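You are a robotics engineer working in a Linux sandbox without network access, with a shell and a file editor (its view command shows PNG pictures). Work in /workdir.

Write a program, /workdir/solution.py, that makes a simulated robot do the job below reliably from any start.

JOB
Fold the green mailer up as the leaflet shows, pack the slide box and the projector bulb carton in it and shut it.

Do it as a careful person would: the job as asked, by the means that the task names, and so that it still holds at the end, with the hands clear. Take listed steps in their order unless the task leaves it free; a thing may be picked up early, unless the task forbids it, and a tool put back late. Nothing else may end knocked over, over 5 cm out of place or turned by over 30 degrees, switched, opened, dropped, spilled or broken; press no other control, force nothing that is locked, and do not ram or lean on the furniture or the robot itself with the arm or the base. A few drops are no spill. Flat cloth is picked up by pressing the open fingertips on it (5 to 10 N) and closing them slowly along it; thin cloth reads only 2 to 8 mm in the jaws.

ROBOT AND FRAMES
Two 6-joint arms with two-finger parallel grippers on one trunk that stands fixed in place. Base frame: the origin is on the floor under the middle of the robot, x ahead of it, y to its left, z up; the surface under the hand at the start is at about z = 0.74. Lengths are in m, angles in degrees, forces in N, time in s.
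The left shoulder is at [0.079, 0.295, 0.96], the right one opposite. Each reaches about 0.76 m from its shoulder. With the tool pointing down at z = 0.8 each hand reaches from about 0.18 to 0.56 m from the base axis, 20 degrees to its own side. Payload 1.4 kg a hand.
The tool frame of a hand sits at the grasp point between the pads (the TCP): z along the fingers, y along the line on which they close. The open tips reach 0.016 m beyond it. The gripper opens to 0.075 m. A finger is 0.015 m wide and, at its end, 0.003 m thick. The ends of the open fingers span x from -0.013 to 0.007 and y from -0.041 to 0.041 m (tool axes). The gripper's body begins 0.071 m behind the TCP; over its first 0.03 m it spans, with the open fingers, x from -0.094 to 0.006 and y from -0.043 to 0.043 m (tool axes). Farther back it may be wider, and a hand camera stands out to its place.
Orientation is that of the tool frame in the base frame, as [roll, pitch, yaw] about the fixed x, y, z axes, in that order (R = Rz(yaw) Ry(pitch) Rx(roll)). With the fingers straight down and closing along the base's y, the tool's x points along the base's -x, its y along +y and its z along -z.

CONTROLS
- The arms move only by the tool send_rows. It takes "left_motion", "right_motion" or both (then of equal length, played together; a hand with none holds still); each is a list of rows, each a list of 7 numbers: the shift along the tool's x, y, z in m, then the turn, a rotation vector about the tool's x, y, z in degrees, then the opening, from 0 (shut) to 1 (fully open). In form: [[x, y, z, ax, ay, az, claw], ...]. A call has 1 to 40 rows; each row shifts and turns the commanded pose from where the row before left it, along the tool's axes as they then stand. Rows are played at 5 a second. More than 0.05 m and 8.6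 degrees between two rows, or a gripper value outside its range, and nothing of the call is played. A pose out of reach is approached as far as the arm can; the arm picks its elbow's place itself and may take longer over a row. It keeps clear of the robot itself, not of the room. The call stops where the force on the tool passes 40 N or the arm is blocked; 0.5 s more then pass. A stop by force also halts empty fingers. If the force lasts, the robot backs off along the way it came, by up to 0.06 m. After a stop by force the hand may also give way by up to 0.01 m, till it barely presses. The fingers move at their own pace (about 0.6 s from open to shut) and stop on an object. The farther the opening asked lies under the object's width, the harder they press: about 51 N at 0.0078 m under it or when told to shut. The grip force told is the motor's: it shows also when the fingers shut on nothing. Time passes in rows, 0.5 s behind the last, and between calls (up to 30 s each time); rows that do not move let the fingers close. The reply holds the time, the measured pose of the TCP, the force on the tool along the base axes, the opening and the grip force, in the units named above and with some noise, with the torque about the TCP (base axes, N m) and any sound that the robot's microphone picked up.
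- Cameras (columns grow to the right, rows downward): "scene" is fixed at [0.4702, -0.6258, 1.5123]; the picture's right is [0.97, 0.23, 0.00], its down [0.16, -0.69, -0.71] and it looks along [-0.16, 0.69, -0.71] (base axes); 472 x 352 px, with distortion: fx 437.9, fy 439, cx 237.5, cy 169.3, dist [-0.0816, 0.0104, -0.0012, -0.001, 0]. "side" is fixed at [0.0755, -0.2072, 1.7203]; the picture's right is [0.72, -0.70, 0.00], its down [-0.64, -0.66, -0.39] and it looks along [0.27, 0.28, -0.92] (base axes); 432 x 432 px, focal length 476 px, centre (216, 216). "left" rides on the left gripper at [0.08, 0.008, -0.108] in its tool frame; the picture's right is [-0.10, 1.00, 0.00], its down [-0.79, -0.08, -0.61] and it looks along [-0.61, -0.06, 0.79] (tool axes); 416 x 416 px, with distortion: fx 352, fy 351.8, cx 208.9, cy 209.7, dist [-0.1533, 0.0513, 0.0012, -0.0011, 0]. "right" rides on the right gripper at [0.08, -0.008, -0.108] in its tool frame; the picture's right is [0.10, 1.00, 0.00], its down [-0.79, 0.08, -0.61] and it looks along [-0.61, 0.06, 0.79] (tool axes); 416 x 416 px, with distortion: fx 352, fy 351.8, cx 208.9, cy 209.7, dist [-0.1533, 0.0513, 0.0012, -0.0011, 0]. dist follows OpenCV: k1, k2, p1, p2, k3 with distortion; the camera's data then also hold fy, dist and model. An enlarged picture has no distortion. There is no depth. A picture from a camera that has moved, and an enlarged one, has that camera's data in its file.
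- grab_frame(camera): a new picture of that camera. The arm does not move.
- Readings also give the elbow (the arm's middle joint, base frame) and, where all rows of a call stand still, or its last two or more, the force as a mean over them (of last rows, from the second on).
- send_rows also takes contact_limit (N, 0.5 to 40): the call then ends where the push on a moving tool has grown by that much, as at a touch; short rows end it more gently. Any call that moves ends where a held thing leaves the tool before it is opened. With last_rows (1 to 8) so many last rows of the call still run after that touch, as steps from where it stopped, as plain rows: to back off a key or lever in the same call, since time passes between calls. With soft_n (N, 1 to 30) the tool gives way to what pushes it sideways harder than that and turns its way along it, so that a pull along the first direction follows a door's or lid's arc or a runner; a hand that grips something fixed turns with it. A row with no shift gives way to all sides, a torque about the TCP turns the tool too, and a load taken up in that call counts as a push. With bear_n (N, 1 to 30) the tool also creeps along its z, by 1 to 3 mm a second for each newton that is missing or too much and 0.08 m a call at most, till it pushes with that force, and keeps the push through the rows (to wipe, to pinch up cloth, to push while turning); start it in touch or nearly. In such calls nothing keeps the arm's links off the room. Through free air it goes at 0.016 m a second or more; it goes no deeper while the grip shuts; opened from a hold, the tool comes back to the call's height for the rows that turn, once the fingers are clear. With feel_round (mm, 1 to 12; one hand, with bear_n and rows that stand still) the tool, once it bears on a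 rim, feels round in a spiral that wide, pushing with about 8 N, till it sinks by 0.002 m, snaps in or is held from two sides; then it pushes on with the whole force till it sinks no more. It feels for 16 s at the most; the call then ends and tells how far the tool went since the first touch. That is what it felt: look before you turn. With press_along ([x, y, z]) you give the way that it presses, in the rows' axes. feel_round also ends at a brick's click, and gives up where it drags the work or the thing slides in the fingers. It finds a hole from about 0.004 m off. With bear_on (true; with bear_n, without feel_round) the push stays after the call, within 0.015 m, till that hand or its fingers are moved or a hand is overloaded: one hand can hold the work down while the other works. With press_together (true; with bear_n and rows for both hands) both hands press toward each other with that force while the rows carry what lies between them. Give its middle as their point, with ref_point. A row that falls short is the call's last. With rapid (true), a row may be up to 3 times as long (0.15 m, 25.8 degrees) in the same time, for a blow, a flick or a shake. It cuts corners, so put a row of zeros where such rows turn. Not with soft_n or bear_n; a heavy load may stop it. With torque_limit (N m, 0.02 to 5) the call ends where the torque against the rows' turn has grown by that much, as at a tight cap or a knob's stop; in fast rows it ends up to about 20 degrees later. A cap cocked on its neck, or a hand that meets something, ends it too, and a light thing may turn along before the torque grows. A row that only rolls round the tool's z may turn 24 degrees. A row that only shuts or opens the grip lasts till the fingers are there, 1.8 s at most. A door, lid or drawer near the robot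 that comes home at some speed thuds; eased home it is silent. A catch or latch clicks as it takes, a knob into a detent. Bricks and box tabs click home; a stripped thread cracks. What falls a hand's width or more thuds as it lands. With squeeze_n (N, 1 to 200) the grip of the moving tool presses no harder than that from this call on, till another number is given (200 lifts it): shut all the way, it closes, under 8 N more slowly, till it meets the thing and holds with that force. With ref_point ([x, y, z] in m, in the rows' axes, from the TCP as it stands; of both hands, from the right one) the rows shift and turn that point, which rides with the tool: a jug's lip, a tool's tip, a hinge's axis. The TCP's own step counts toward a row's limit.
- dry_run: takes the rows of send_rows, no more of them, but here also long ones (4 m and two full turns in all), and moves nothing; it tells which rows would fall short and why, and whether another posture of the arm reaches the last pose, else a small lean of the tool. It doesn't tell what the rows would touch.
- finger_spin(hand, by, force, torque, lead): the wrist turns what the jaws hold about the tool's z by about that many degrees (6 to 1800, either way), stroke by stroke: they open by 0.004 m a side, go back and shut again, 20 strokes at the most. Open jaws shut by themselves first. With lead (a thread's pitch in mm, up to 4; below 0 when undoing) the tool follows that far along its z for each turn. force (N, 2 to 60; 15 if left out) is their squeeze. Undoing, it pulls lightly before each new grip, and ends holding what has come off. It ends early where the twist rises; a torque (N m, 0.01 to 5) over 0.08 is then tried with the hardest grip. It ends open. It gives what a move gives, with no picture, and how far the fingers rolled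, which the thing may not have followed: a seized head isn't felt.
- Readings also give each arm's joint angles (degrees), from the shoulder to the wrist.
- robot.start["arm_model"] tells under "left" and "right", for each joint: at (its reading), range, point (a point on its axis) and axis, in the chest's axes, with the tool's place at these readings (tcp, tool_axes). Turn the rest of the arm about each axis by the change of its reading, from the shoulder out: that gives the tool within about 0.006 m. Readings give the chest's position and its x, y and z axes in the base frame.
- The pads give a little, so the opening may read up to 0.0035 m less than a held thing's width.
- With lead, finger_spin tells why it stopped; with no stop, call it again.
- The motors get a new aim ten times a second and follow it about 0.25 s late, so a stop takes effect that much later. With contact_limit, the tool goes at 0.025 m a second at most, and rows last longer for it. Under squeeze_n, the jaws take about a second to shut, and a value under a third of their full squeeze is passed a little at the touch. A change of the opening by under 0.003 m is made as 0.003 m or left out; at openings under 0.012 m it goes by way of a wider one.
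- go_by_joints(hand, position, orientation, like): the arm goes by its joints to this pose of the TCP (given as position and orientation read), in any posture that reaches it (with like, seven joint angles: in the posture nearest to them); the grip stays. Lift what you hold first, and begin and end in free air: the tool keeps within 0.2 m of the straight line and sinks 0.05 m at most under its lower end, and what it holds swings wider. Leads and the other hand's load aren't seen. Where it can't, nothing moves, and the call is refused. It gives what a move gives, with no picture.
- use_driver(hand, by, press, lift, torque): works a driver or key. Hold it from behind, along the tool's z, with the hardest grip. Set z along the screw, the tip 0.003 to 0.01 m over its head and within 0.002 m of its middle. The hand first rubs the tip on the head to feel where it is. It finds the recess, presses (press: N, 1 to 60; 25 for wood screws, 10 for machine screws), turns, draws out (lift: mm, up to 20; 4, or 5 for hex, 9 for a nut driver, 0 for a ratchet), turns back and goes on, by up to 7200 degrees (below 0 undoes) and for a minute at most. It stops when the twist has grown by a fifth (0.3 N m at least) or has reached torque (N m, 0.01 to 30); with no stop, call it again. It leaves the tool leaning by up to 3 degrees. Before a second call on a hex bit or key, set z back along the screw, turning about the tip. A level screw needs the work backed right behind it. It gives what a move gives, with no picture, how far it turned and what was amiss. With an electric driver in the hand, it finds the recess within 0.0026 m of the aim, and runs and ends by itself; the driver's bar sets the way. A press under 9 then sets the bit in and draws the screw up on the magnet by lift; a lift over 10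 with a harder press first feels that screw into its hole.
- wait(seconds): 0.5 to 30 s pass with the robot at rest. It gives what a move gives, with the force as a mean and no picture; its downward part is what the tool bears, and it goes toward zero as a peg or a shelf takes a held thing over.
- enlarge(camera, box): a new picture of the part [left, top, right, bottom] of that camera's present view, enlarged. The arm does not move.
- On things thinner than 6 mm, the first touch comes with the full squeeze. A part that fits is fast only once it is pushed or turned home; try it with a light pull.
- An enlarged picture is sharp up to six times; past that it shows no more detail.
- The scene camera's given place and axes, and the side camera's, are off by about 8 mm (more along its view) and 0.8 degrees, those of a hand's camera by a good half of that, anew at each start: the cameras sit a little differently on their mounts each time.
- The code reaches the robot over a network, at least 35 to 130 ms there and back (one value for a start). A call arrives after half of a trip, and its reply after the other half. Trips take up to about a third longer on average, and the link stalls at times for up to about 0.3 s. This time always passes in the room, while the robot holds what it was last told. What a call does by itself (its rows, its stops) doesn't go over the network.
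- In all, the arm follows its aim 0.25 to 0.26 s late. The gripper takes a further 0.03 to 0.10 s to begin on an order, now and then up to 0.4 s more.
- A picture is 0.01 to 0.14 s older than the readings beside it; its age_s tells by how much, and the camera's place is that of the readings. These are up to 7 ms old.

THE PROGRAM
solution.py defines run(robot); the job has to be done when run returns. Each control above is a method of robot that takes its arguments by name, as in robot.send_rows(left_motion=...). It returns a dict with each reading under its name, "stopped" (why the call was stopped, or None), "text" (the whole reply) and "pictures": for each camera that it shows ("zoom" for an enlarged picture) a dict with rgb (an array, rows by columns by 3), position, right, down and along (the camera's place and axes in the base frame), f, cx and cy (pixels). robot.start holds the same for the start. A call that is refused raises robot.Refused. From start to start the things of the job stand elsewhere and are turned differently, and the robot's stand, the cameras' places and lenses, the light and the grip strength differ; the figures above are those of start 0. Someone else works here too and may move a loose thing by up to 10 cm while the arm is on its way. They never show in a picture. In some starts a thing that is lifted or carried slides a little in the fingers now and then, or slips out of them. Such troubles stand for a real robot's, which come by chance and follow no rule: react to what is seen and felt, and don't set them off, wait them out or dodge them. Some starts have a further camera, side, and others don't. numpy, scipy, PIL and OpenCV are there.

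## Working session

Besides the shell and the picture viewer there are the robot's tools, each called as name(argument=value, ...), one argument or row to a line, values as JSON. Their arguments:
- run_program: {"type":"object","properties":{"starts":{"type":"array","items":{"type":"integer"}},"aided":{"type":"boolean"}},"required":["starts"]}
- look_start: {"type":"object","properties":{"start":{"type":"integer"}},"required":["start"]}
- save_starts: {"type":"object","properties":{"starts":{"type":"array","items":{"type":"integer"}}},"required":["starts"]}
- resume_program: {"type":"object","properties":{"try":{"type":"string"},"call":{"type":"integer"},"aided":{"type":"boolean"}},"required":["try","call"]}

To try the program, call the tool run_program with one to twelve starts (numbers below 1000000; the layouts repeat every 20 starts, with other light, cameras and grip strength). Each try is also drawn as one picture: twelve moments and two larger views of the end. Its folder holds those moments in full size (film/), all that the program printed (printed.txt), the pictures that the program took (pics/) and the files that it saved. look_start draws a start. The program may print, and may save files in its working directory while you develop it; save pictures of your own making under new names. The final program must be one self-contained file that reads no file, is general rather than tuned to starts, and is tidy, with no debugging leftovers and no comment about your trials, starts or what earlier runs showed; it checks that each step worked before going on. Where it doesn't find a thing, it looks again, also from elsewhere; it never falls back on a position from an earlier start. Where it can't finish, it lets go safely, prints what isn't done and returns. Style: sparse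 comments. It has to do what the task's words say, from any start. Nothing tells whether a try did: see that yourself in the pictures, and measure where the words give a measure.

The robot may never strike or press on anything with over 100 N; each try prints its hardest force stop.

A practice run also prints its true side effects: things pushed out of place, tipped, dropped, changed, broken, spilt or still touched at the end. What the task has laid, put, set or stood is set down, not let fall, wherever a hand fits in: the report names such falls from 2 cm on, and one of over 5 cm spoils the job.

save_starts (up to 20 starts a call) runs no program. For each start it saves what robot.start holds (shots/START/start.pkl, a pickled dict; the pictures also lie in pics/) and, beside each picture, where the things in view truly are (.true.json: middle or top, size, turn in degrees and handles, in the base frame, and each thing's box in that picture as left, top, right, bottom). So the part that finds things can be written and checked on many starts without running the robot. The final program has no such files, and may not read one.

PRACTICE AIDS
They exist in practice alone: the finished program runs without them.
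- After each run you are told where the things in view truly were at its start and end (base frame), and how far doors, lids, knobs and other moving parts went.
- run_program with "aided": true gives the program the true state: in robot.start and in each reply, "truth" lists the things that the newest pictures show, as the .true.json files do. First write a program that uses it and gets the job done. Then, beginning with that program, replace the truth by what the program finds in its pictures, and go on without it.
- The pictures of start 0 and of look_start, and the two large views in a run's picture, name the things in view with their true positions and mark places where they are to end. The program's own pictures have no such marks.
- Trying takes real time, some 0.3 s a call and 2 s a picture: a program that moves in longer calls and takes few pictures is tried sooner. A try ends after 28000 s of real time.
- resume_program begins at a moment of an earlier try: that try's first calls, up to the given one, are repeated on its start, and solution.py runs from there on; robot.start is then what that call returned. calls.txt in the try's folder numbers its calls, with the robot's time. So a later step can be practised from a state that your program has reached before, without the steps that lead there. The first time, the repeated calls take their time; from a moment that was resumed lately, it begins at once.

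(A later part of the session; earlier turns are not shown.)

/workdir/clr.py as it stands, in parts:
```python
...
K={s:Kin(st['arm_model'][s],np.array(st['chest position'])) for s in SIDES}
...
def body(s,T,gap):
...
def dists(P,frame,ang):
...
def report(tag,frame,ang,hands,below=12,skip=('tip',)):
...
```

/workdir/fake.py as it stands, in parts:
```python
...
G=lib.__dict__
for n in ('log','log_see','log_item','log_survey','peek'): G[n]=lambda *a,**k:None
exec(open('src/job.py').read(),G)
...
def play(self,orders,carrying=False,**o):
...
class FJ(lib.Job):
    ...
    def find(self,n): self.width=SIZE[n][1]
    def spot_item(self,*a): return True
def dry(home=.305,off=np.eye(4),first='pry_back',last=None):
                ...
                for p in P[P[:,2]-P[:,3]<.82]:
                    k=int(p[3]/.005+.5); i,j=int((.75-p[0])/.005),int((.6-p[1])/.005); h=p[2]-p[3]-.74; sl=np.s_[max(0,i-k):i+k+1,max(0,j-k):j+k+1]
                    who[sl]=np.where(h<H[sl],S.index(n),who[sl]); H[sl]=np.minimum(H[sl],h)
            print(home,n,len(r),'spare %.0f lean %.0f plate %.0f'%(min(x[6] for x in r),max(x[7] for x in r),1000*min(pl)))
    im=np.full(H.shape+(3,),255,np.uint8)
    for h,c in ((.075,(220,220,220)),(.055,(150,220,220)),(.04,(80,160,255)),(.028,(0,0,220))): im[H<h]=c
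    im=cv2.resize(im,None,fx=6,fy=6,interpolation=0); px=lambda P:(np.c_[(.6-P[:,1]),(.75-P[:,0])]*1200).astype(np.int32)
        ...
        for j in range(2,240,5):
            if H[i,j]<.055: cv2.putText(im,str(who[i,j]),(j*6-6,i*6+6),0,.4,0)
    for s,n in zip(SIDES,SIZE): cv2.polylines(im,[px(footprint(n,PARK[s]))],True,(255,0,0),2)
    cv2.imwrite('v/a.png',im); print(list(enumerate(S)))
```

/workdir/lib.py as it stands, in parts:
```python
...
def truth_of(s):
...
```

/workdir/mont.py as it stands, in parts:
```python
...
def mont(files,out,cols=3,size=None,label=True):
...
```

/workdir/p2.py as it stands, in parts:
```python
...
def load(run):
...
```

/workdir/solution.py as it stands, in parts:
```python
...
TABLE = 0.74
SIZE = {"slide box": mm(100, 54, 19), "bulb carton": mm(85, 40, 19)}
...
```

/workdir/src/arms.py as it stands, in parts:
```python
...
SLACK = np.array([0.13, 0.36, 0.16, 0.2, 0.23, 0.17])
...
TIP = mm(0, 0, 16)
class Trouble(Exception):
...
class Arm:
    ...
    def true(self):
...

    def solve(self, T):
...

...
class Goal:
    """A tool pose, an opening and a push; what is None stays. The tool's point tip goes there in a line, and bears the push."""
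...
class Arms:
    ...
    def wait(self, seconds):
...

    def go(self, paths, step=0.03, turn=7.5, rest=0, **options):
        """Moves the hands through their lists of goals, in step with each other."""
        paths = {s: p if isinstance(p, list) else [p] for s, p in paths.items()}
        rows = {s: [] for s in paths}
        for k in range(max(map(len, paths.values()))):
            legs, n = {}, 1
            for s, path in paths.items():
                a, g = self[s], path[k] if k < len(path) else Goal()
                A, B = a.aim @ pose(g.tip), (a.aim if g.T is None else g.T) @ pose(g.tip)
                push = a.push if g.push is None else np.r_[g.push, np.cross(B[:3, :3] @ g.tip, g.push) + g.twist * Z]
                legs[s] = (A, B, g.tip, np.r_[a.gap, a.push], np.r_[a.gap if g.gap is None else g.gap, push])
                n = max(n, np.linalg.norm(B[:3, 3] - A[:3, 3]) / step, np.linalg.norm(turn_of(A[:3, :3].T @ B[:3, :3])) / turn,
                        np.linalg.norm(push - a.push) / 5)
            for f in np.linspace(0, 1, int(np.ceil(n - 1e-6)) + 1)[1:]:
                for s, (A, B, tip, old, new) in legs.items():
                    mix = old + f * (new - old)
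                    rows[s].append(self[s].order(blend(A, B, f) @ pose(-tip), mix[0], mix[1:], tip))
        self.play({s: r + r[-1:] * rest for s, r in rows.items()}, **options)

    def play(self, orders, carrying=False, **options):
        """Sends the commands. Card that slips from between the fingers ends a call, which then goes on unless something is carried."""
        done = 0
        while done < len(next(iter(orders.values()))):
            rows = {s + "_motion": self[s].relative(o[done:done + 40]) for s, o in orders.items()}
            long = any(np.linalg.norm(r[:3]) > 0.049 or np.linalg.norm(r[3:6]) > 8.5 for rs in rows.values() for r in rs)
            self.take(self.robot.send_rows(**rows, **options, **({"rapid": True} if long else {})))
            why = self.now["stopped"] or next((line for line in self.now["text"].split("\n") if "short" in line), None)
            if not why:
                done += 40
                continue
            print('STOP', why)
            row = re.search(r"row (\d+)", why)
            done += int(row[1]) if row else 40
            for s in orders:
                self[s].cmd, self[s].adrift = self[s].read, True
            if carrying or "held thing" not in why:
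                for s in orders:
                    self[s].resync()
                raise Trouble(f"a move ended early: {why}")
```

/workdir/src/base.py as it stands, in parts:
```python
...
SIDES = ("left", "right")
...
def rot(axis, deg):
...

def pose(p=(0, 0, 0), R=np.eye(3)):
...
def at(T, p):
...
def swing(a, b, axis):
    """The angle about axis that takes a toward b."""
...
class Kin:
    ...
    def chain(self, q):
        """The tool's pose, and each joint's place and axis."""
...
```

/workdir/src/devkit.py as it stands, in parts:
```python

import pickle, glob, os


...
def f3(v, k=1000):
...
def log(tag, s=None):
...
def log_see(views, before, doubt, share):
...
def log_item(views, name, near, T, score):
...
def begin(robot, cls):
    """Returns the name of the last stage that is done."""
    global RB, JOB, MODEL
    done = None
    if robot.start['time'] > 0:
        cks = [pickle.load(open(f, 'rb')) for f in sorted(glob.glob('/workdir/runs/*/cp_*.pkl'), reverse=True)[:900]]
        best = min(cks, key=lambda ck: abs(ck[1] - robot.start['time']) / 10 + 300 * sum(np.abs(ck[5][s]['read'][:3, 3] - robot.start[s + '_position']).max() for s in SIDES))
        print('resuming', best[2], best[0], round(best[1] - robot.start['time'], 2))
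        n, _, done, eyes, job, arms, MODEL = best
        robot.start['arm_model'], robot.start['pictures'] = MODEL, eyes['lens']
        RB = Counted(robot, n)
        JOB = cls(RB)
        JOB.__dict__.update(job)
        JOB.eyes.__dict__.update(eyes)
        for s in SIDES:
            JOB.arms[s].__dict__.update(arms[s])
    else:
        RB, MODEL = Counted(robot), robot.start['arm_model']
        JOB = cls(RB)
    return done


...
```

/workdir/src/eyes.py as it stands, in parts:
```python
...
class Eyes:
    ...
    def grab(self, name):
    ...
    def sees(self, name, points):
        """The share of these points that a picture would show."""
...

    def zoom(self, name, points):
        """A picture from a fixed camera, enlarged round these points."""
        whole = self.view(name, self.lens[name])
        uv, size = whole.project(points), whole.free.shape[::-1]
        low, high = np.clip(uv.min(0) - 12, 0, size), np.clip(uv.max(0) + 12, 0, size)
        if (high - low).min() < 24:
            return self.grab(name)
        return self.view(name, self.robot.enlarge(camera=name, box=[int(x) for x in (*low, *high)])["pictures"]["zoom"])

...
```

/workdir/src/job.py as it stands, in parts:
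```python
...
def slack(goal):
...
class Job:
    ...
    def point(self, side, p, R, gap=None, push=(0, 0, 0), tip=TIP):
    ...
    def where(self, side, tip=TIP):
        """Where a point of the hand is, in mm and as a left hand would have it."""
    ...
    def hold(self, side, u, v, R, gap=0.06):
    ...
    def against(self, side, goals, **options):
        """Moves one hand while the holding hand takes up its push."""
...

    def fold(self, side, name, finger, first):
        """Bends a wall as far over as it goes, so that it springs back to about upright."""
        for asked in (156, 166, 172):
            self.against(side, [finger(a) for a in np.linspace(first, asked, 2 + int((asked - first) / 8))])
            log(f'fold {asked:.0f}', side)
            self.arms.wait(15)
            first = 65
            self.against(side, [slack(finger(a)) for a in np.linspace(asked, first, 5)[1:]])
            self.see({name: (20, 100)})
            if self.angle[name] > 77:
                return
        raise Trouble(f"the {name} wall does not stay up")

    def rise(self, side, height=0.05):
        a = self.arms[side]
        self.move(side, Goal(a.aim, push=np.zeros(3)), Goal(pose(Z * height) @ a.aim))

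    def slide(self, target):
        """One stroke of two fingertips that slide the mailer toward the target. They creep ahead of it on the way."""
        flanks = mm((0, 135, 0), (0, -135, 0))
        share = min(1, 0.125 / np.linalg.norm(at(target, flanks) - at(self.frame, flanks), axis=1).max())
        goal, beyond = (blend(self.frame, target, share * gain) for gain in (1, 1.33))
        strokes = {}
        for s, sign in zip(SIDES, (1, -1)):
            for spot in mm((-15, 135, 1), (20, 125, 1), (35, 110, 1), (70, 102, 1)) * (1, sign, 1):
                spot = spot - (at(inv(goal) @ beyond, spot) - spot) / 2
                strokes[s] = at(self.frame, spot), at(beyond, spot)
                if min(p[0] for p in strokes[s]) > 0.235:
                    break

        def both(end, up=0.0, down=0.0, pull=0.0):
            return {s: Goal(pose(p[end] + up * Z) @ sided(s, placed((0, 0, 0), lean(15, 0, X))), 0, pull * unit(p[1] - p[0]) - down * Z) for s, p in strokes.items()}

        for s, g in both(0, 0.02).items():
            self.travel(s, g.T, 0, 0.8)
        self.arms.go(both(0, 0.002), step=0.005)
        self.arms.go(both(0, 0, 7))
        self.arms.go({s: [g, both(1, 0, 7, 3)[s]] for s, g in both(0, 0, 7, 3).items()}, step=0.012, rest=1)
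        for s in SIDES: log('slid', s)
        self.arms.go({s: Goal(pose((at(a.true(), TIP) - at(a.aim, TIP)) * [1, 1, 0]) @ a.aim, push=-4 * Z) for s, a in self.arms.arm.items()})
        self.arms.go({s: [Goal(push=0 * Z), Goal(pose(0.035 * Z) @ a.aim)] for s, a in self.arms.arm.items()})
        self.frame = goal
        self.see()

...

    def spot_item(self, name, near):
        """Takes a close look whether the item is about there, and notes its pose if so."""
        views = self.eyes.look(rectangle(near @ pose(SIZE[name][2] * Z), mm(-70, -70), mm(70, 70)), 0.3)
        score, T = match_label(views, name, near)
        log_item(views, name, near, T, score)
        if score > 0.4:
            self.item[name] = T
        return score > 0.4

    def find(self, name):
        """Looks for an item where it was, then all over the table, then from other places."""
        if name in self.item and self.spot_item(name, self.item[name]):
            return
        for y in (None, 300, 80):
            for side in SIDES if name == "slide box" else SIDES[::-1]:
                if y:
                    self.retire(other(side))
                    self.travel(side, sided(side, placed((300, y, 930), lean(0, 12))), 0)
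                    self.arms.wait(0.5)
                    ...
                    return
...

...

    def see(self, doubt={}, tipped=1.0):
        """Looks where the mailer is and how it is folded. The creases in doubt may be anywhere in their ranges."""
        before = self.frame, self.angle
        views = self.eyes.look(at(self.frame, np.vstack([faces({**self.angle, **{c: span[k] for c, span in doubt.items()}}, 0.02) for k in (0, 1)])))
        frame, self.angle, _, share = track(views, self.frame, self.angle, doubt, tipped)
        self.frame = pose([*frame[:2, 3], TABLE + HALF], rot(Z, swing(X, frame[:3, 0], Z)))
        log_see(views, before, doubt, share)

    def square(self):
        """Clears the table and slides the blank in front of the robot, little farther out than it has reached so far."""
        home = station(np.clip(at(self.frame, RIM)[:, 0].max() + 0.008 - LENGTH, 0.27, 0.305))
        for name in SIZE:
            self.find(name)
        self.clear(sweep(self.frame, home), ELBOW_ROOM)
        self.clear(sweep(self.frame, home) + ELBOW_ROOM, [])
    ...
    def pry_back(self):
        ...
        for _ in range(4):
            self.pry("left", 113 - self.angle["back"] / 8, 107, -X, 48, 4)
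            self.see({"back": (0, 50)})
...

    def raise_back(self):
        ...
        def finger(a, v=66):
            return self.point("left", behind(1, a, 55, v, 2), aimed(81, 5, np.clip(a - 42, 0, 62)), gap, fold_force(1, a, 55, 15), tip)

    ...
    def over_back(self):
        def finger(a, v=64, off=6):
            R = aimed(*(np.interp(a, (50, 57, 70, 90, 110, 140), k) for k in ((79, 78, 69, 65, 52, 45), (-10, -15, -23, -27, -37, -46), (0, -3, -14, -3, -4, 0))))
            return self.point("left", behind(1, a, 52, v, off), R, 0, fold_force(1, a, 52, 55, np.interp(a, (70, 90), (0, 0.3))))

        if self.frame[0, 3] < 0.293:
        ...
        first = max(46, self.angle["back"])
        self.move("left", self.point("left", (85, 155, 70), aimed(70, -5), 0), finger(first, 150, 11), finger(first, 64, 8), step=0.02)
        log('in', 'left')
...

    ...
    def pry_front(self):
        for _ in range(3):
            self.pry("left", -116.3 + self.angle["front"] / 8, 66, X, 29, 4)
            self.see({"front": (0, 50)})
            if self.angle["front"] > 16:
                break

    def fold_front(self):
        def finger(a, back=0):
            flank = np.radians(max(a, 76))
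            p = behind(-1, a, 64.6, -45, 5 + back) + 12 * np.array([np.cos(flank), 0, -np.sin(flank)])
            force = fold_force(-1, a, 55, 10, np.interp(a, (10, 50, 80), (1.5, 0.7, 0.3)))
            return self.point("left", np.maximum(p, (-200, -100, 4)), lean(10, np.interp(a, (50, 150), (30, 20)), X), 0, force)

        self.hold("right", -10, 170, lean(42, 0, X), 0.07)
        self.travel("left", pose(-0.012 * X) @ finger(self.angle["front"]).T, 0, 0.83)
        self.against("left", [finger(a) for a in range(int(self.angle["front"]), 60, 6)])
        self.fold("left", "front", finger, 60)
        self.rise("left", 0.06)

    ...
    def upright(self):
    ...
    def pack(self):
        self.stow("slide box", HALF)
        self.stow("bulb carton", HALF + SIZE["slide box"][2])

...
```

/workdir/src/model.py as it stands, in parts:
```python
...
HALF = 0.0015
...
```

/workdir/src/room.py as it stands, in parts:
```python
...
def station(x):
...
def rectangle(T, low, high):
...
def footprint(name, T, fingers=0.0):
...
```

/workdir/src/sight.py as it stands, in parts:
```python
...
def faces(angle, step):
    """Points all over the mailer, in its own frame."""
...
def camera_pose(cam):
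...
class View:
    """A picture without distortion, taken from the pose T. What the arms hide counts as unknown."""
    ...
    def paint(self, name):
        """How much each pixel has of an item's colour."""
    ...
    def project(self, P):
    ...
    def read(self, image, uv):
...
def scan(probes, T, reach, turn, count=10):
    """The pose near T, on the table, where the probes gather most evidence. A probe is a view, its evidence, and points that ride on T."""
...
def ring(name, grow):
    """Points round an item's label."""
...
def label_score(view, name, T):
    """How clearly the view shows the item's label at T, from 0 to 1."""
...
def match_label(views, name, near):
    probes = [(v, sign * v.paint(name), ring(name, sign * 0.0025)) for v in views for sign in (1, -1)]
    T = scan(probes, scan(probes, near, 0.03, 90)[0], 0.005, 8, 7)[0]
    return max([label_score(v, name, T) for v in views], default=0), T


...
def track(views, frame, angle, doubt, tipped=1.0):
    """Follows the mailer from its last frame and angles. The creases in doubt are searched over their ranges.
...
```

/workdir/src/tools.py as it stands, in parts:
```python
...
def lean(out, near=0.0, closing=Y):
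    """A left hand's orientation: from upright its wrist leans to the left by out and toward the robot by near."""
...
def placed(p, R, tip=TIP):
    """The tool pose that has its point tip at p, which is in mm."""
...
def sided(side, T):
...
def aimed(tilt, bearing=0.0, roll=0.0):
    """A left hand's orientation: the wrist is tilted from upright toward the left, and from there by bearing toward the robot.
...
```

```bash
cd /workdir && cat > q1.py <<'E'
from lib import *
import clr
def behind(end, degrees, r, v, off):
    c, s = np.cos(np.radians(degrees)), np.sin(np.radians(degrees))
    return np.array([end * (51.7 + r * c + off * s), v, r * s - off * c])
gap=.06; tip=np.array([0,gap/2,.016])
for a in (25,45,65,85,105,120):
    best=[]
    for b in (5,0,-5,-10,-15,-20):
      for roll in range(0,71,10):
        for tilt in (81,76,70):
            T=placed(behind(1,a,55,66,2),aimed(tilt,b,roll),tip)
            sp=min(clr.K['left'].solve(station(x)@T)[1] for x in (.262,.31))
            P=clr.body('left',station(.27)@T,gap)[0]
            D=clr.dists(P,station(.27),{'back':a}); D=D[0] if isinstance(D,tuple) else D
            d=min(v for k,v in D.items() if k[0]!='tip' and not(k[0]=='finger' and ('back' in k[1])))
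            low=min((p[:,2]-p[:,3]).min() for p in P.values())*1000-740
            best.append((min(sp,10)+min(d,8)+min(low,10),b,roll,tilt,round(sp),round(d),round(low)))
    best.sort(key=lambda x:(-x[0],-x[1])); print(a,[x[1:] for x in best[:7]])
E
sed -n 40,54p clr.py; python3 q1.py
```

```text
    for k,T in panel_poses(frame,ang).items():
        if abs(T[2,2]-1)<1e-6 and T[2,3]<.742: continue
        Q=at(inv(T),S[:,:3]); put(k,np.hypot(poly_d(Q[:,:2],PANELS[k][3]),Q[:,2])-HALF)
    put('table',S[:,2]-.743)
    d=np.maximum(np.array([-1,-1,.80])-S[:,:3],S[:,:3]-[.16,1,.89]); put('plate',np.linalg.norm(np.maximum(d,0),axis=1)+np.minimum(d.max(1),0))
    return out
def report(tag,frame,ang,hands,below=12,skip=('tip',)):
    B={}; s=tag
    for side,(T,gap) in hands.items():
        P,q,m=body(side,T,gap); B[side]=P; d=dists(P,frame,ang)
        s+=f" | {side[0]} q{q.round().astype(int).tolist()} sp{m:.0f} "+" ".join(f"{a}/{b.replace('left ','L').replace('right ','R')}:{v:.0f}" for (a,b),v in sorted(d.items(),key=lambda kv:kv[1]) if v<below and a not in skip)
    if len(B)==2:
        d={(i,j):(cdist(a[:,:3],b[:,:3])-a[:,3:]-b[:,3]).min()*1000 for i,a in B['left'].items() for j,b in B['right'].items()}
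        k=min(d,key=d.get); s+=f" | LR {k[0]}/{k[1]}:{d[k]:.0f}"
    print(s)
25 [(5, 0, 81, 15, 4, 9), (0, 0, 81, 11, 4, 9), (5, 0, 76, 19, 2, 16), (0, 0, 76, 16, 1, 16), (0, 10, 81, 12, 1, 9), (5, 10, 81, 16, 1, 9), (-5, 0, 76, 13, 0, 16)]
45 [(5, 10, 81, 16, 6, 25), (5, 0, 76, 19, 5, 32), (5, 0, 81, 15, 5, 25), (0, 10, 81, 12, 5, 25), (5, 10, 76, 19, 4, 33), (0, 20, 81, 12, 4, 27), (5, 20, 81, 16, 4, 27)]
65 [(5, 30, 81, 16, 6, 29), (5, 40, 81, 14, 4, 15), (5, 20, 81, 17, 4, 38), (0, 40, 81, 13, 2, 15), (0, 30, 81, 13, 2, 29), (0, 20, 81, 12, 1, 38), (5, 40, 76, 21, 0, 27)]
85 [(5, 40, 81, 10, 2, 20), (0, 40, 81, 13, -1, 20), (-5, 50, 81, 10, 1, 7), (0, 50, 81, 14, 1, 7), (-15, 50, 76, 12, -3, 20), (0, 50, 76, 18, -3, 20), (5, 50, 81, 8, 2, 7)]
105 [(-20, 0, 76, 12, 8, 48), (-15, 0, 76, 12, 8, 48), (0, 0, 81, 13, 8, 41), (-10, 0, 76, 12, 7, 48), (-20, 0, 70, 18, 7, 53), (5, 0, 81, 10, 7, 41), (-5, 0, 81, 9, 8, 41)]
120 [(-15, 10, 76, 12, 8, 44), (-20, 0, 76, 12, 9, 43), (-20, 10, 76, 12, 9, 44), (-20, 10, 70, 18, 8, 47), (-10, 10, 76, 13, 8, 44), (-15, 0, 76, 12, 8, 43), (-5, 10, 81, 10, 8, 37)]
```

```bash
cd /workdir && cat >> q1.py <<'E'
E
python3 - <<'E'
s=open('q1.py').read()
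s=s[:s.index('for a in (25')]+'''
for a in (85,100,120):
  for tilt in (81,74):
    for b in (5,-5,-12,-20,-28):
        roll=np.clip(a-42,0,62)
        T=placed(behind(1,a,55,66,2),aimed(tilt,b,roll),tip)
        sp=[round(clr.K['left'].solve(station(x)@T)[1]) for x in (.262,.275,.29,.31)]
        P=clr.body('left',station(.27)@T,gap)[0]
        D=clr.dists(P,station(.27),{'back':a})
        print(a,tilt,b,sp,[(k[0],k[1],round(v)) for k,v in sorted(D.items(),key=lambda kv:kv[1]) if k[0]!='tip' and v<9][:4])
'''
open('q1.py','w').write(s)
E
python3 q1.py
```

```text
85 81 5 [10, 13, 18, 18] [('finger', 'left back ear', -5), ('finger', 'back', -4), ('rail', 'left wing', 2), ('finger', 'left wing', 6)]
85 81 -5 [11, 11, 10, 10] [('finger', 'back', -1), ('finger', 'left back ear', -1), ('finger', 'left wing', 0), ('rail', 'left wing', 0)]
85 81 -12 [7, 7, 7, 7] [('finger', 'left wing', -3), ('finger', 'back', 0), ('finger', 'left back ear', 0), ('rail', 'left wing', 1)]
85 81 -20 [8, 9, 9, 9] [('finger', 'left wing', -7), ('finger', 'back', 2), ('finger', 'left back ear', 2), ('rail', 'left wing', 3)]
85 81 -28 [3, -1, -5, -11] [('finger', 'left wing', -10), ('finger', 'back', 3), ('finger', 'left back ear', 4), ('rail', 'left wing', 5)]
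85 74 5 [25, 25, 24, 23] [('finger', 'left back ear', -5), ('rail', 'left wing', -5), ('finger', 'back', -4), ('finger', 'left wing', 5)]
85 74 -5 [18, 17, 17, 16] [('rail', 'left wing', -6), ('finger', 'back', -2), ('finger', 'left back ear', -1), ('finger', 'left wing', 1)]
85 74 -12 [15, 14, 14, 14] [('rail', 'left wing', -4), ('finger', 'left wing', -2), ('finger', 'back', 0), ('finger', 'left back ear', 0)]
85 74 -20 [14, 14, 15, 15] [('rail', 'left wing', -5), ('finger', 'left wing', -3), ('finger', 'back', 2), ('finger', 'left back ear', 2)]
85 74 -28 [17, 18, 14, 8] [('finger', 'left wing', -7), ('rail', 'left wing', -1), ('finger', 'back', 3), ('finger', 'left back ear', 4)]
100 81 5 [1, 5, 10, 15] [('cam', 'table', -6), ('finger', 'left back ear', -3), ('finger', 'back', -3), ('rail', 'left wing', 0)]
100 81 -5 [12, 11, 11, 10] [('cam', 'table', -6), ('finger', 'left wing', -2), ('finger', 'back', -1), ('finger', 'left back ear', -1)]
100 81 -12 [8, 7, 7, 7] [('cam', 'table', -6), ('finger', 'left wing', -5), ('finger', 'back', 1), ('finger', 'left back ear', 1)]
100 81 -20 [8, 9, 9, 9] [('finger', 'left wing', -10), ('cam', 'table', -6), ('finger', 'back', 2), ('finger', 'left back ear', 3)]
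100 81 -28 [6, 4, 1, -5] [('finger', 'left wing', -9), ('cam', 'table', -6), ('finger', 'back', 4), ('finger', 'left back ear', 4)]
100 74 5 [18, 21, 25, 25] [('rail', 'left wing', -5), ('finger', 'back', -3), ('finger', 'left back ear', -3), ('finger', 'left wing', 3)]
100 74 -5 [19, 18, 18, 17] [('rail', 'left wing', -4), ('finger', 'left wing', -1), ('finger', 'back', -1), ('finger', 'left back ear', 0)]
100 74 -12 [15, 15, 14, 14] [('finger', 'left wing', -3), ('rail', 'left wing', -1), ('finger', 'back', 1), ('finger', 'left back ear', 1)]
100 74 -20 [14, 14, 15, 15] [('finger', 'left wing', -8), ('rail', 'left wing', 2), ('finger', 'back', 3), ('finger', 'left back ear', 3)]
100 74 -28 [17, 17, 18, 14] [('finger', 'left wing', -10), ('finger', 'back', 4), ('finger', 'left back ear', 5), ('rail', 'left wing', 8)]
120 81 5 [-9, -4, 1, 7] [('cam', 'table', -16), ('finger', 'left wing', -10), ('finger', 'back', -3), ('finger', 'left back ear', -3)]
120 81 -5 [13, 12, 12, 11] [('cam', 'table', -16), ('finger', 'left wing', -11), ('finger', 'back', -2), ('finger', 'left back ear', -1)]
120 81 -12 [8, 8, 7, 7] [('cam', 'table', -16), ('finger', 'left wing', -9), ('finger', 'back', 0), ('finger', 'left back ear', 0)]
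120 81 -20 [8, 8, 8, 9] [('cam', 'table', -16), ('finger', 'left wing', -8), ('finger', 'back', 1), ('finger', 'left back ear', 2)]
120 81 -28 [3, 2, 0, -1] [('cam', 'table', -16), ('finger', 'left wing', -9), ('finger', 'back', 2), ('finger', 'left back ear', 3)]
120 74 5 [14, 17, 20, 25] [('finger', 'left wing', -9), ('rail', 'left wing', -4), ('finger', 'back', -3), ('finger', 'left back ear', -2)]
120 74 -5 [19, 19, 18, 18] [('finger', 'left wing', -11), ('finger', 'back', -1), ('finger', 'left back ear', -1), ('rail', 'left wing', 0)]
120 74 -12 [15, 15, 15, 14] [('finger', 'left wing', -12), ('finger', 'back', 1), ('finger', 'left back ear', 1), ('cam', 'table', 2)]
120 74 -20 [14, 14, 14, 15] [('finger', 'left wing', -8), ('finger', 'back', 2), ('cam', 'table', 2), ('finger', 'left back ear', 2)]
120 74 -28 [17, 17, 17, 18] [('finger', 'left wing', -9), ('cam', 'table', 2), ('finger', 'back', 3), ('finger', 'left back ear', 4)]
```

```bash
cd /workdir && python3 - <<'E'
s=open('q1.py').read()
s=s[:s.index('for a in (85')]+'''
F=station(.4)
for out,v,hv,n0,n1 in ((10,-45,170,30,20),(35,-70,150,30,20),(30,-70,155,30,20),(42,-72,145,34,22)):
  print(out,v,hv)
  H=F@sided('right',placed((-10,hv,2),lean(42,0,X)))
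  for a in (18,50,90,120,145,156):
    flank=np.radians(max(a,76)); p=behind(-1,a,64.6,v,5)+12*np.array([np.cos(flank),0,-np.sin(flank)])
    T=F@placed(np.maximum(p,(-200,-100,4)),lean(out,np.interp(a,(50,150),(n0,n1)),X))
    clr.report(f' {a}',F,{'back':75,'front':min(a,142)},{'left':(T,0),'right':(H,.07)},9)
for a in (85,100,120):
    T=placed(behind(1,a,55,66,2),aimed(np.interp(a,(70,100,120),(81,76,72)),np.interp(a,(70,100),(5,-2)),np.clip(a-42,0,70)),tip)
    clr.report(f'{a}',station(.262),{'back':a},{'left':(station(.262)@T,gap)},9)
'''
open('q1.py','w').write(s)
E
python3 q1.py | sed 's/| r q.*| LR/| LR/'
```

```text
10 -45 170
 18 | l q[70, 41, 108, 10, 115, -22] sp63 finger/front:-2 finger/table:8 | LR rail/finger:55
 50 | l q[67, 38, 106, 15, 114, -24] sp64 finger/front:0 | LR rail/rail:43
 90 | l q[61, 38, 98, 22, 108, -30] sp66 finger/front:3 | LR finger/finger:25
 120 | l q[57, 41, 92, 25, 104, -33] sp63 finger/front:8 | LR finger/finger:15
 145 | l q[54, 46, 88, 27, 101, -36] sp61 finger/front:8 | LR finger/finger:14
 156 | l q[54, 47, 86, 27, 100, -36] sp61 finger/front:-2 | LR rail/finger:12
35 -70 150
 18 | l q[67, 36, 127, -26, 106, -19] sp48 finger/front:-2 finger/Rfront ear:3 finger/table:5 cyl/plate:8 m5/plate:9 | LR rail/rail:58
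 50 | l q[65, 31, 125, -20, 104, -21] sp50 finger/front:0 finger/Rfront ear:5 | LR finger/rail:47
 90 | l q[58, 30, 119, -11, 95, -26] sp56 finger/front:3 finger/Rfront ear:8 | LR finger/rail:32
 120 | l q[53, 34, 113, -8, 90, -29] sp62 finger/front:6 | LR finger/rail:21
 145 | l q[50, 38, 109, -6, 86, -32] sp66 finger/front:5 | LR finger/finger:15
 156 | l q[49, 40, 108, -7, 85, -32] sp67 finger/front:-4 finger/Rfront ear:5 | LR finger/finger:13
30 -70 155
 18 | l q[68, 37, 123, -18, 108, -20] sp52 finger/front:-2 finger/Rfront ear:2 finger/table:6 | LR rail/rail:54
 50 | l q[65, 32, 121, -12, 106, -22] sp54 finger/front:0 finger/Rfront ear:4 | LR finger/rail:45
 90 | l q[59, 32, 114, -4, 98, -27] sp61 finger/front:3 finger/Rfront ear:7 | LR finger/rail:28
 120 | l q[54, 35, 108, 0, 93, -30] sp67 finger/front:7 | LR finger/rail:17
 145 | l q[52, 39, 104, 1, 89, -33] sp71 finger/front:6 | LR finger/finger:10
 156 | l q[51, 41, 103, 1, 88, -33] sp72 finger/front:-4 finger/Rfront ear:4 | LR finger/finger:9
42 -72 145
 18 | l q[68, 38, 133, -40, 108, -17] sp42 cyl/plate:-5 m5/plate:-4 finger/front:-1 finger/table:4 finger/Rfront ear:4 | LR rail/rail:68
 50 | l q[65, 32, 131, -34, 106, -19] sp44 finger/front:1 finger/Rfront ear:6 | LR finger/rail:54
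 90 | l q[58, 30, 126, -25, 96, -23] sp49 finger/front:4 | LR finger/finger:36
 120 | l q[53, 33, 120, -21, 89, -27] sp55 finger/front:6 | LR finger/finger:26
 145 | l q[49, 37, 116, -19, 84, -29] sp59 finger/front:5 | LR finger/finger:19
 156 | l q[49, 39, 115, -19, 83, -30] sp60 finger/front:-4 finger/Rfront ear:5 | LR finger/finger:17
85 | l q[16, 36, 148, -60, 21, 14] sp19 finger/back:-3 finger/Lback ear:-3 rail/Lwing:-2 finger/Lwing:4 finger/lid:6
100 | l q[18, 30, 151, -49, 21, -9] sp19 rail/Lwing:-2 finger/back:-1 finger/Lback ear:-1 finger/Lwing:-0 finger/lid:7 cam/table:7
120 | l q[21, 27, 157, -49, 26, -21] sp18 finger/Lwing:-8 rail/Lwing:-3 finger/back:-1 finger/Lback ear:-0 cam/table:-0 finger/lid:8
```

```bash
cd /workdir && cat > ed.py <<'E'
def sub(f,a,b,n=1):
    f='src/'+f+'.py'; s=open(f).read(); assert s.count(a)>=1,(f,a); assert n==0 or s.count(a)==1,('many',f,a); open(f,'w').write(s.replace(a,b))
def method(f,name,new,indent='    '):
    import re
    f='src/'+f+'.py'; s=open(f).read()
    m=re.search(rf'^{indent}def {name}\(.*?(?=^{indent}[^\s]|^[^\s]|\Z)',s,re.S|re.M); assert m,name
    tail='\n\n' if indent else '\n\n\n'
    open(f,'w').write(s[:m.start()]+(new.strip('\n')+tail if new else '')+s[m.end():])
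E
python3 - <<'E'
from ed import *
# arms
sub('arms','''        self.play({s: r + r[-1:] * rest for s, r in rows.items()}, **options)
''','''        self.play({s: r + r[-1:] * rest for s, r in rows.items()}, **options)
        for a in map(self.arm.get, paths):
            if a.adrift and not a.push.any() and at(a.aim, TIP)[2] > 0.815:
                self.wait(0.5)
                a.cmd, a.adrift = a.kin.chain(a.q + SLACK * a.way)[0], False
''')
sub('arms',"self[s].cmd, self[s].adrift = self[s].read, True","self[s].cmd, self[s].adrift = self[s].read, not self.now[\"stopped\"]")
# eyes
method('eyes','look','''
    def look(self, points, least=0.2, margin=12):
        """Pictures of these points from all cameras that show enough of them."""
        return [self.grab(name) if name in SIDES else self.zoom(name, points, margin) for name in self.lens if self.sees(name, points) > least]
''')
sub('eyes','def zoom(self, name, points):','def zoom(self, name, points, margin=12):')
sub('eyes','uv.min(0) - 12, 0, size), np.clip(uv.max(0) + 12','uv.min(0) - margin, 0, size), np.clip(uv.max(0) + margin')
sub('sight','''    probes = [(v, sign * v.paint(name)''','''    if not views:
        return 0, near
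    probes = [(v, sign * v.paint(name)''')
sub('sight','max([label_score(v, name, T) for v in views], default=0), T','max(label_score(v, name, T) for v in views), T')
method('job','spot_item','''
    def spot_item(self, name, near):
        """Takes a close look whether the item is about there, and notes its pose if so."""
        views = self.eyes.look(at(near, ring(name, 0)), 0.5, 26)
        score, T = match_label(views, name, near)
        log_item(views, name, near, T, score)
        if score > 0.55:
            self.item[name] = T
        return score > 0.55
''')
method('job','see','''
    def see(self, doubt={}, tipped=1.0):
        """Looks where the mailer is and how it is folded. The creases in doubt may be anywhere in their ranges."""
        before = self.frame, self.angle
        views = self.eyes.look(at(self.frame, np.vstack([faces({**self.angle, **{c: span[k] for c, span in doubt.items()}}, 0.02) for k in (0, 1)])))
        frame, angle, _, share = track(views, self.frame, self.angle, doubt, tipped)
        if share < 0.4:
            views = [self.eyes.grab(name) for name in self.eyes.lens]
            near = scan([(v, v.green, faces(self.angle, 0.016)) for v in views], self.frame, 0.12, 36, 12)[0]
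            frame, angle, _, share = max(track(views, near, self.angle, doubt, tipped), (frame, angle, _, share + 0.05), key=lambda found: found[3])
            log('  rescan')
        self.frame, self.angle = pose([*frame[:2, 3], TABLE + HALF], rot(Z, swing(X, frame[:3, 0], Z))), angle
        log_see(views, before, doubt, share)
''')
sub('job','''        for s in SIDES: log('slid', s)
''','''        for _ in range(3):
            lag = {s: (strokes[s][1] - at(self.arms[s].true(), TIP)) * [1, 1, 0] for s in SIDES}
            if max(map(np.linalg.norm, lag.values())) < 0.004:
                break
            self.arms.go({s: Goal(pose(0.8 * lag[s]) @ self.arms[s].aim) for s in SIDES}, step=0.006, rest=1)
        log(f'slid {_} ' + ' '.join(f3(lag[s][:2]) for s in SIDES))
''')
sub('job','''107, -X, 48, 4)''','''107, -X, np.interp(self.frame[0, 3], (0.26, 0.285), (39, 48)), 4)''')
sub('job','''aimed(81, 5, np.clip(a - 42, 0, 62))''','''aimed(np.interp(a, (70, 120), (81, 71)), np.interp(a, (70, 100), (5, -2)), np.clip(a - 42, 0, 70))''')
method('job','fold','''
    def fold(self, side, name, finger, first):
        """Bends a wall as far over as it goes, so that it springs back to about upright."""
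        for asked in (156, 166, 172):
            self.against(side, [finger(a) for a in np.linspace(first, 110, 2 + int((110 - first) / 7))])
            log('half', side)
            self.see({name: (60, 130)})
            self.against(side, [finger(a) for a in np.linspace(110, asked, 8)])
            log(f'fold {asked:.0f}', side)
            self.see({name: (90, 150)})
            self.arms.wait(13)
            first = 65
            self.against(side, [slack(finger(a)) for a in np.linspace(asked, first, 5)[1:]])
            self.see({name: (20, 100)})
            if self.angle[name] > 77:
                return
        raise Trouble(f"the {name} wall does not stay up")
''')
sub('job','behind(-1, a, 64.6, -45, 5 + back)','behind(-1, a, 64.6, -70, 5 + back)')
sub('job','lean(10, np.interp(a, (50, 150), (30, 20)), X)','lean(35, np.interp(a, (50, 150), (30, 20)), X)')
sub('job','self.hold("right", -10, 170, lean(42, 0, X), 0.07)','self.hold("right", -10, 150, lean(42, 0, X), 0.07)')
sub('job','''        self.against("left", [finger(a) for a in range(int(self.angle["front"]), 60, 6)])
        self.fold("left", "front", finger, 60)
''','''        self.fold("left", "front", finger, self.angle["front"])
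''')
sub('devkit','''import pickle, glob, os
''','''import pickle, glob, os, builtins


def print(*a, **k):
    with open('log.txt', 'a') as f:
        builtins.print(*a, **k, file=f)
''')
E
python3 fake.py | head -12
```

```text
Traceback (most recent call last):
  File "/workdir/fake.py", line 42, in <module>
    R=dry(home); print(len(R))
  File "/workdir/fake.py", line 33, in dry
    JOB.retire(*SIDES); S=lib.Job.STAGES; JOB.drag(station(home))
                                          ~~~~~~~~^^^^^^^^^^^^^^^
  File "/workdir/fake.py", line 25, in drag
    self.slide(t@pose(1e-3*X)); self.frame=t@self.off
    ~~~~~~~~~~^^^^^^^^^^^^^^^^
  File "<string>", line 130, in slide
  File "<string>", line 130, in <genexpr>
NameError: name 'f3' is not defined. Did you mean: 'f'?
```

View /workdir/v/a.png

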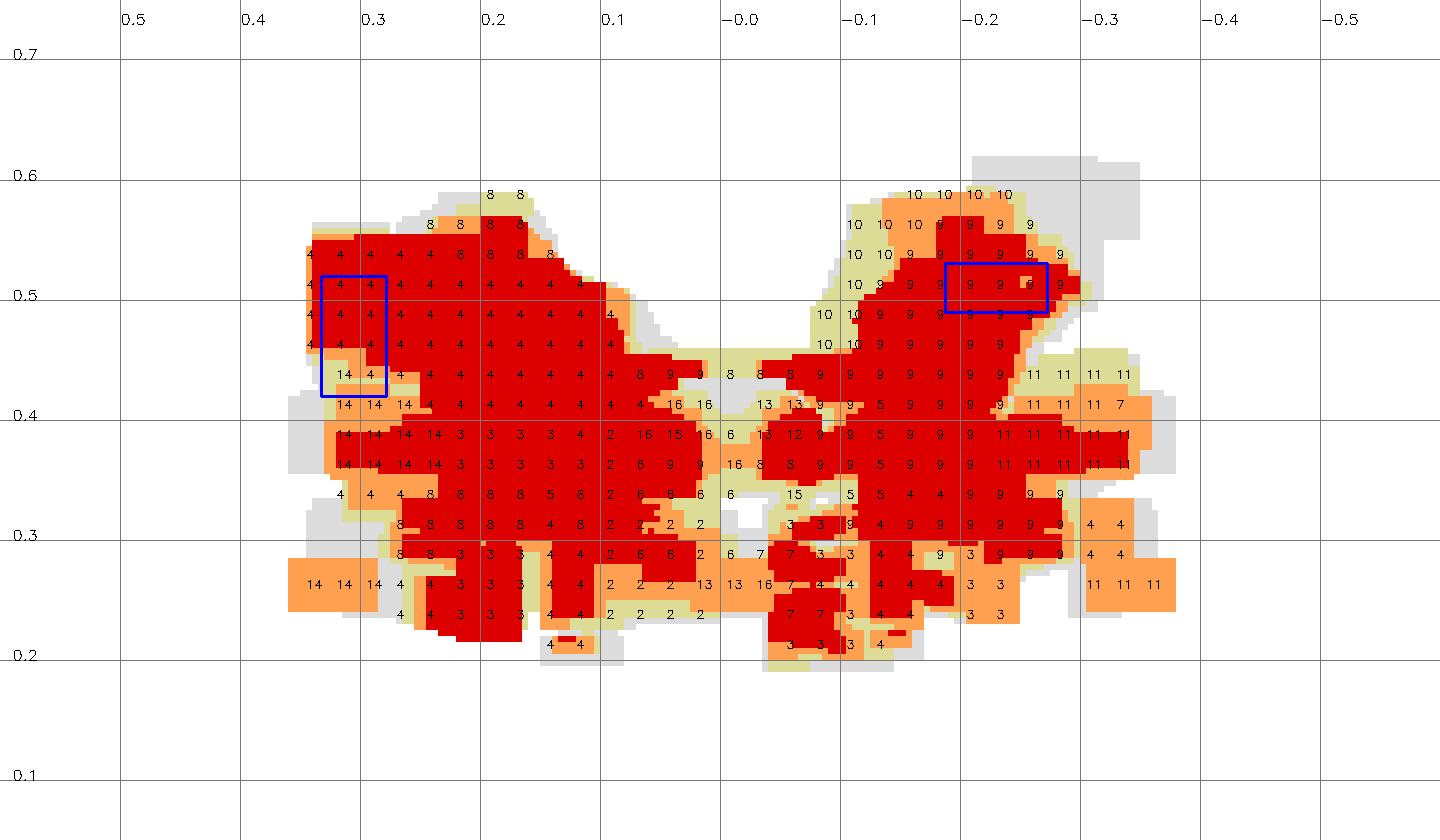

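```bash
cd /workdir && python3 - <<'E'
s=open('fake.py').read()
s=s.replace("for n in ('log',","G['f3']=lambda *a:''\nfor n in ('log',")
s=s.replace("""h=p[2]-p[3]-.74; sl=np.s_[max(0,i-k):i+k+1,max(0,j-k):j+k+1]""","""dd=p[3]**2-.005**2*(np.mgrid[-k:k+1,-k:k+1]**2).sum(0); h=np.where(dd>-1e-5,p[2]-np.sqrt(np.abs(dd))-.74,1); sl=np.s_[i-k:i+k+1,j-k:j+k+1]""")
s=s.replace("((.075,(220,220,220)),(.055,(150,220,220)),(.04,(80,160,255)),(.028,(0,0,220)))","((.06,(220,220,220)),(.042,(150,220,220)),(.031,(80,160,255)),(.022,(90,90,240)))")
s=s.replace("cv2.imwrite('v/a.png',im)","cv2.imwrite('v/a.png',im[120:700,200:1250])").replace("[.73,v]","[.63,v]").replace("[v,.59]","[v,.43]")
s=s.replace("if H[i,j]<.055","if H[i,j]<.042")
s=s.replace("print(home,n,len(r),","if min(x[6] for x in r)<8 or min(pl)<.02: print(home,n,len(r),")
open('fake.py','w').write(s)
E
python3 fake.py | head -22
```

```text
2052
0.27 raise_back 140 spare 7 lean 0 plate 26
0.27 over_back 155 spare 5 lean 2 plate 30
0.27 pry_front 34 spare 7 lean 0 plate 88
0.27 fold_front 82 spare 3 lean 0 plate -0
0.27 upright 64 spare 3 lean 2 plate 85
0.27 wing1 86 spare 3 lean 2 plate 77
0.27 wing2 123 spare 3 lean 4 plate 75
2007
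0.305 raise_back 140 spare 7 lean 0 plate 59
0.305 over_back 107 spare 5 lean 1 plate 65
0.305 pry_front 34 spare 7 lean 0 plate 88
0.305 fold_front 82 spare 3 lean 0 plate -0
0.305 upright 64 spare 3 lean 2 plate 85
0.305 wing1 86 spare 3 lean 2 plate 77
0.305 wing2 123 spare 3 lean 4 plate 75
[(0, 'survey'), (1, 'square'), (2, 'pry_back'), (3, 'raise_back'), (4, 'over_back'), (5, 'shift'), (6, 'pry_front'), (7, 'fold_front'), (8, 'left_ears'), (9, 'right_ears'), (10, 'upright'), (11, 'raised'), (12, 'rolled'), (13, 'seat_right'), (14, 'raised_left'), (15, 'rolled_left'), (16, 'seat_left'), (17, 'pack'), (18, 'place'), (19, 'tuck'), (20, 'wing1'), (21, 'wing2'), (22, 'shut'), (23, 'shut2')]
```

View /workdir/v/a.png

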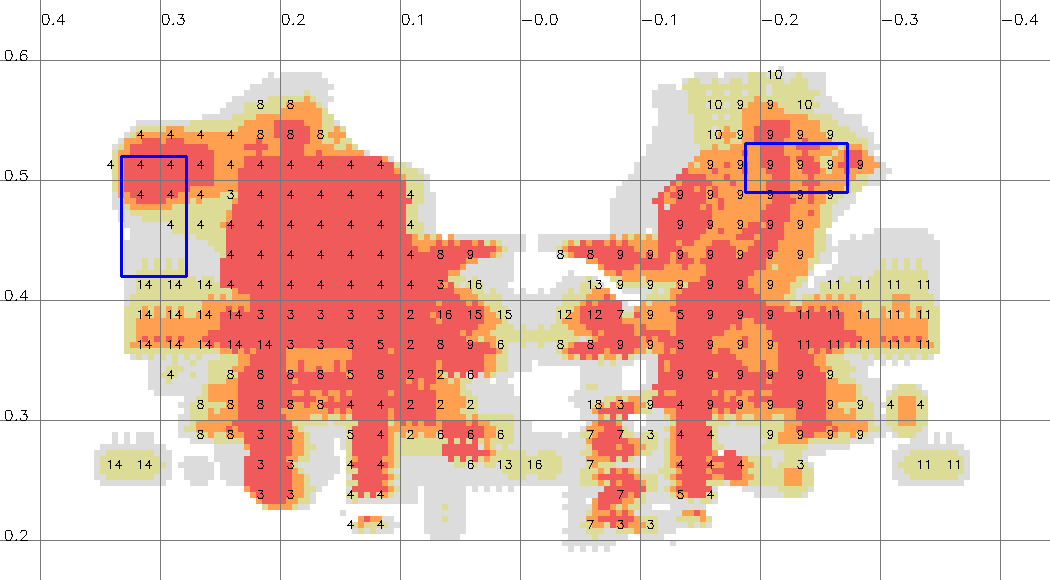

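```bash
cd /workdir && python3 - <<'E'
from ed import *
sub('job','''        def finger(a, v=64, off=6):
            R = aimed(*(np.interp(a, (50, 57, 70, 90, 110, 140), k) for k in ((79, 78, 69, 65, 52, 45), (-10, -15, -23, -27, -37, -46), (0, -3, -14, -3, -4, 0))))
''','''        def finger(a, v=64, off=6):
            tilt, *turns = (np.interp(a, (50, 57, 70, 90, 110, 140), k) for k in ((79, 78, 69, 65, 52, 45), (-10, -15, -23, -27, -37, -46), (0, -3, -14, -3, -4, 0)))
            R = aimed(tilt - np.interp(v, (64, 100, 140), (0, 3, 15)), *turns)
''')
sub('job','self.point("left", (85, 155, 70), aimed(70, -5), 0), finger(first, 150, 11), finger(first, 64, 8)','self.point("left", (85, 150, 75), aimed(58, -5), 0), finger(first, 140, 11), finger(first, 100, 11), finger(first, 64, 8)')
sub('job','np.interp(a, (50, 150), (30, 20)), X)','np.interp(a, (50, 150), (28, 20)), X)')
s=open('fake.py').read()
s=s.replace("    cv2.imwrite(","""    for k in range(20):
        for n,t in truth_of(k).items():
            if 'size' in t and 'centre' in t and not n.startswith('green') and 'goal' not in n and max(t['size'])<.6:
                h=np.array(t['size'])/2; c=(200,0,200) if 'leaflet' in n else (0,160,0) if any(n.endswith(i) for i in SIZE) else (0,0,0)
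                if n.startswith('green') or (c==(0,160,0) and 1): continue
                cv2.polylines(im,[px(rectangle(pose(t['centre'],rot(Z,t.get('yaw',0))),-h,h))],True,c,1)
    cv2.imwrite(""").replace("im[120:700,200:1250]","im[0:700,200:1250]")
open('fake.py','w').write(s)
E
python3 fake.py | head -9; python3 -c "
from lib import *
for n,t in truth_of(6).items():
    if 'leaf' in n: print(n,t)"
```

```text
2050
0.27 raise_back 140 spare 7 lean 0 plate 26
0.27 pry_front 34 spare 7 lean 0 plate 88
0.27 fold_front 81 spare 3 lean 0 plate 6
0.27 upright 64 spare 3 lean 2 plate 85
0.27 wing1 86 spare 3 lean 2 plate 77
0.27 wing2 123 spare 3 lean 4 plate 75
2005
0.305 raise_back 140 spare 7 lean 0 plate 59
```

View /workdir/v/a.png

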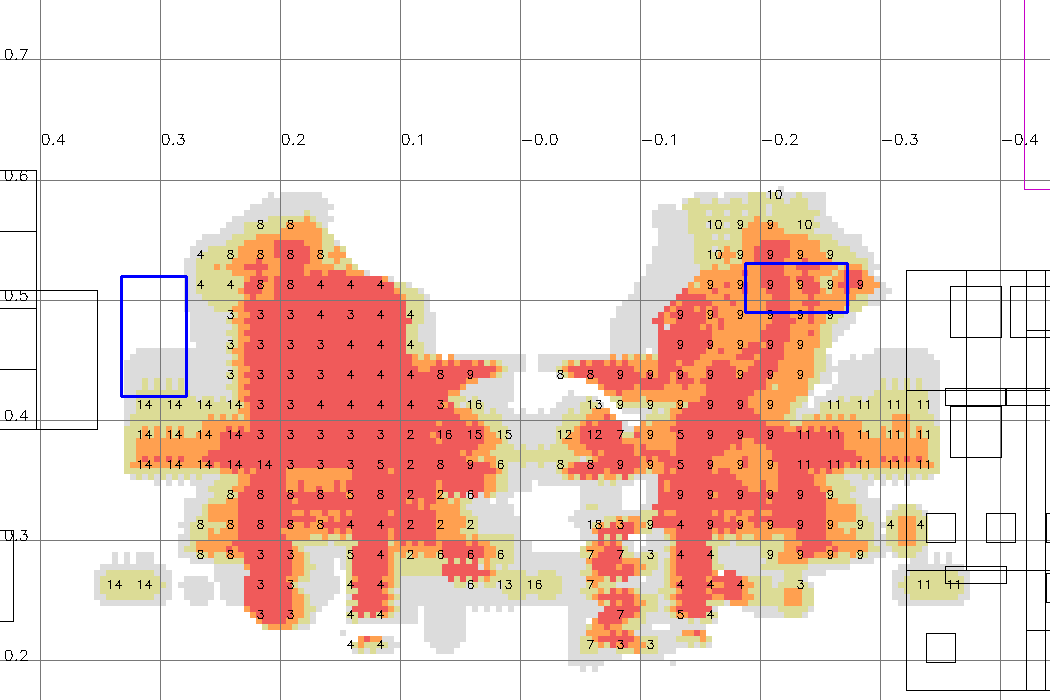

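```bash
cd /workdir && cat > q2.py <<'E'
from lib import *
ims=[]
for k in range(20):
    st=pickle.load(open(f'shots/{k}/start.pkl','rb')); c=st['pictures']['scene']; v=View('scene',c,camera_pose(c),[])
    g=np.mgrid[.8:.3:-.002,.42:-.42:-.002,:1].transpose(1,2,3,0)[:,:,0]+Z*TABLE
    im=cv2.remap(v.rgb,np.float32(v.project(g)),None,1)[:,:,::-1].clip(0,255).astype(np.uint8).copy()
    px=lambda P:(np.c_[.42-P[:,1],.8-P[:,0]]*500).astype(np.int32)
    for n,T in (('slide box',pose([.47,.3,0])),('bulb carton',pose([.565,-.265,0]))): cv2.polylines(im,[px(footprint(n,T))],True,(0,255,255),1)
    cv2.putText(im,str(k),(3,15),0,.5,(0,0,255)); ims.append(im)
mont(ims,'v/a.png',4,360)
for n,t in truth_of(0).items():
    if 'centre' in t and t['centre'][1]<-.3: print(n,np.array(t['centre'])*1000,np.array(t.get('size',[0]))*1000)
E
python3 q2.py
```

```text
cartridge fuse [ 319. -480.  761.] [51. 14. 14.]
main plug [ 390. -480.  772.] [43. 43. 44.]
fuse parts board [ 300. -480.  752.] [116. 250.  24.]
```

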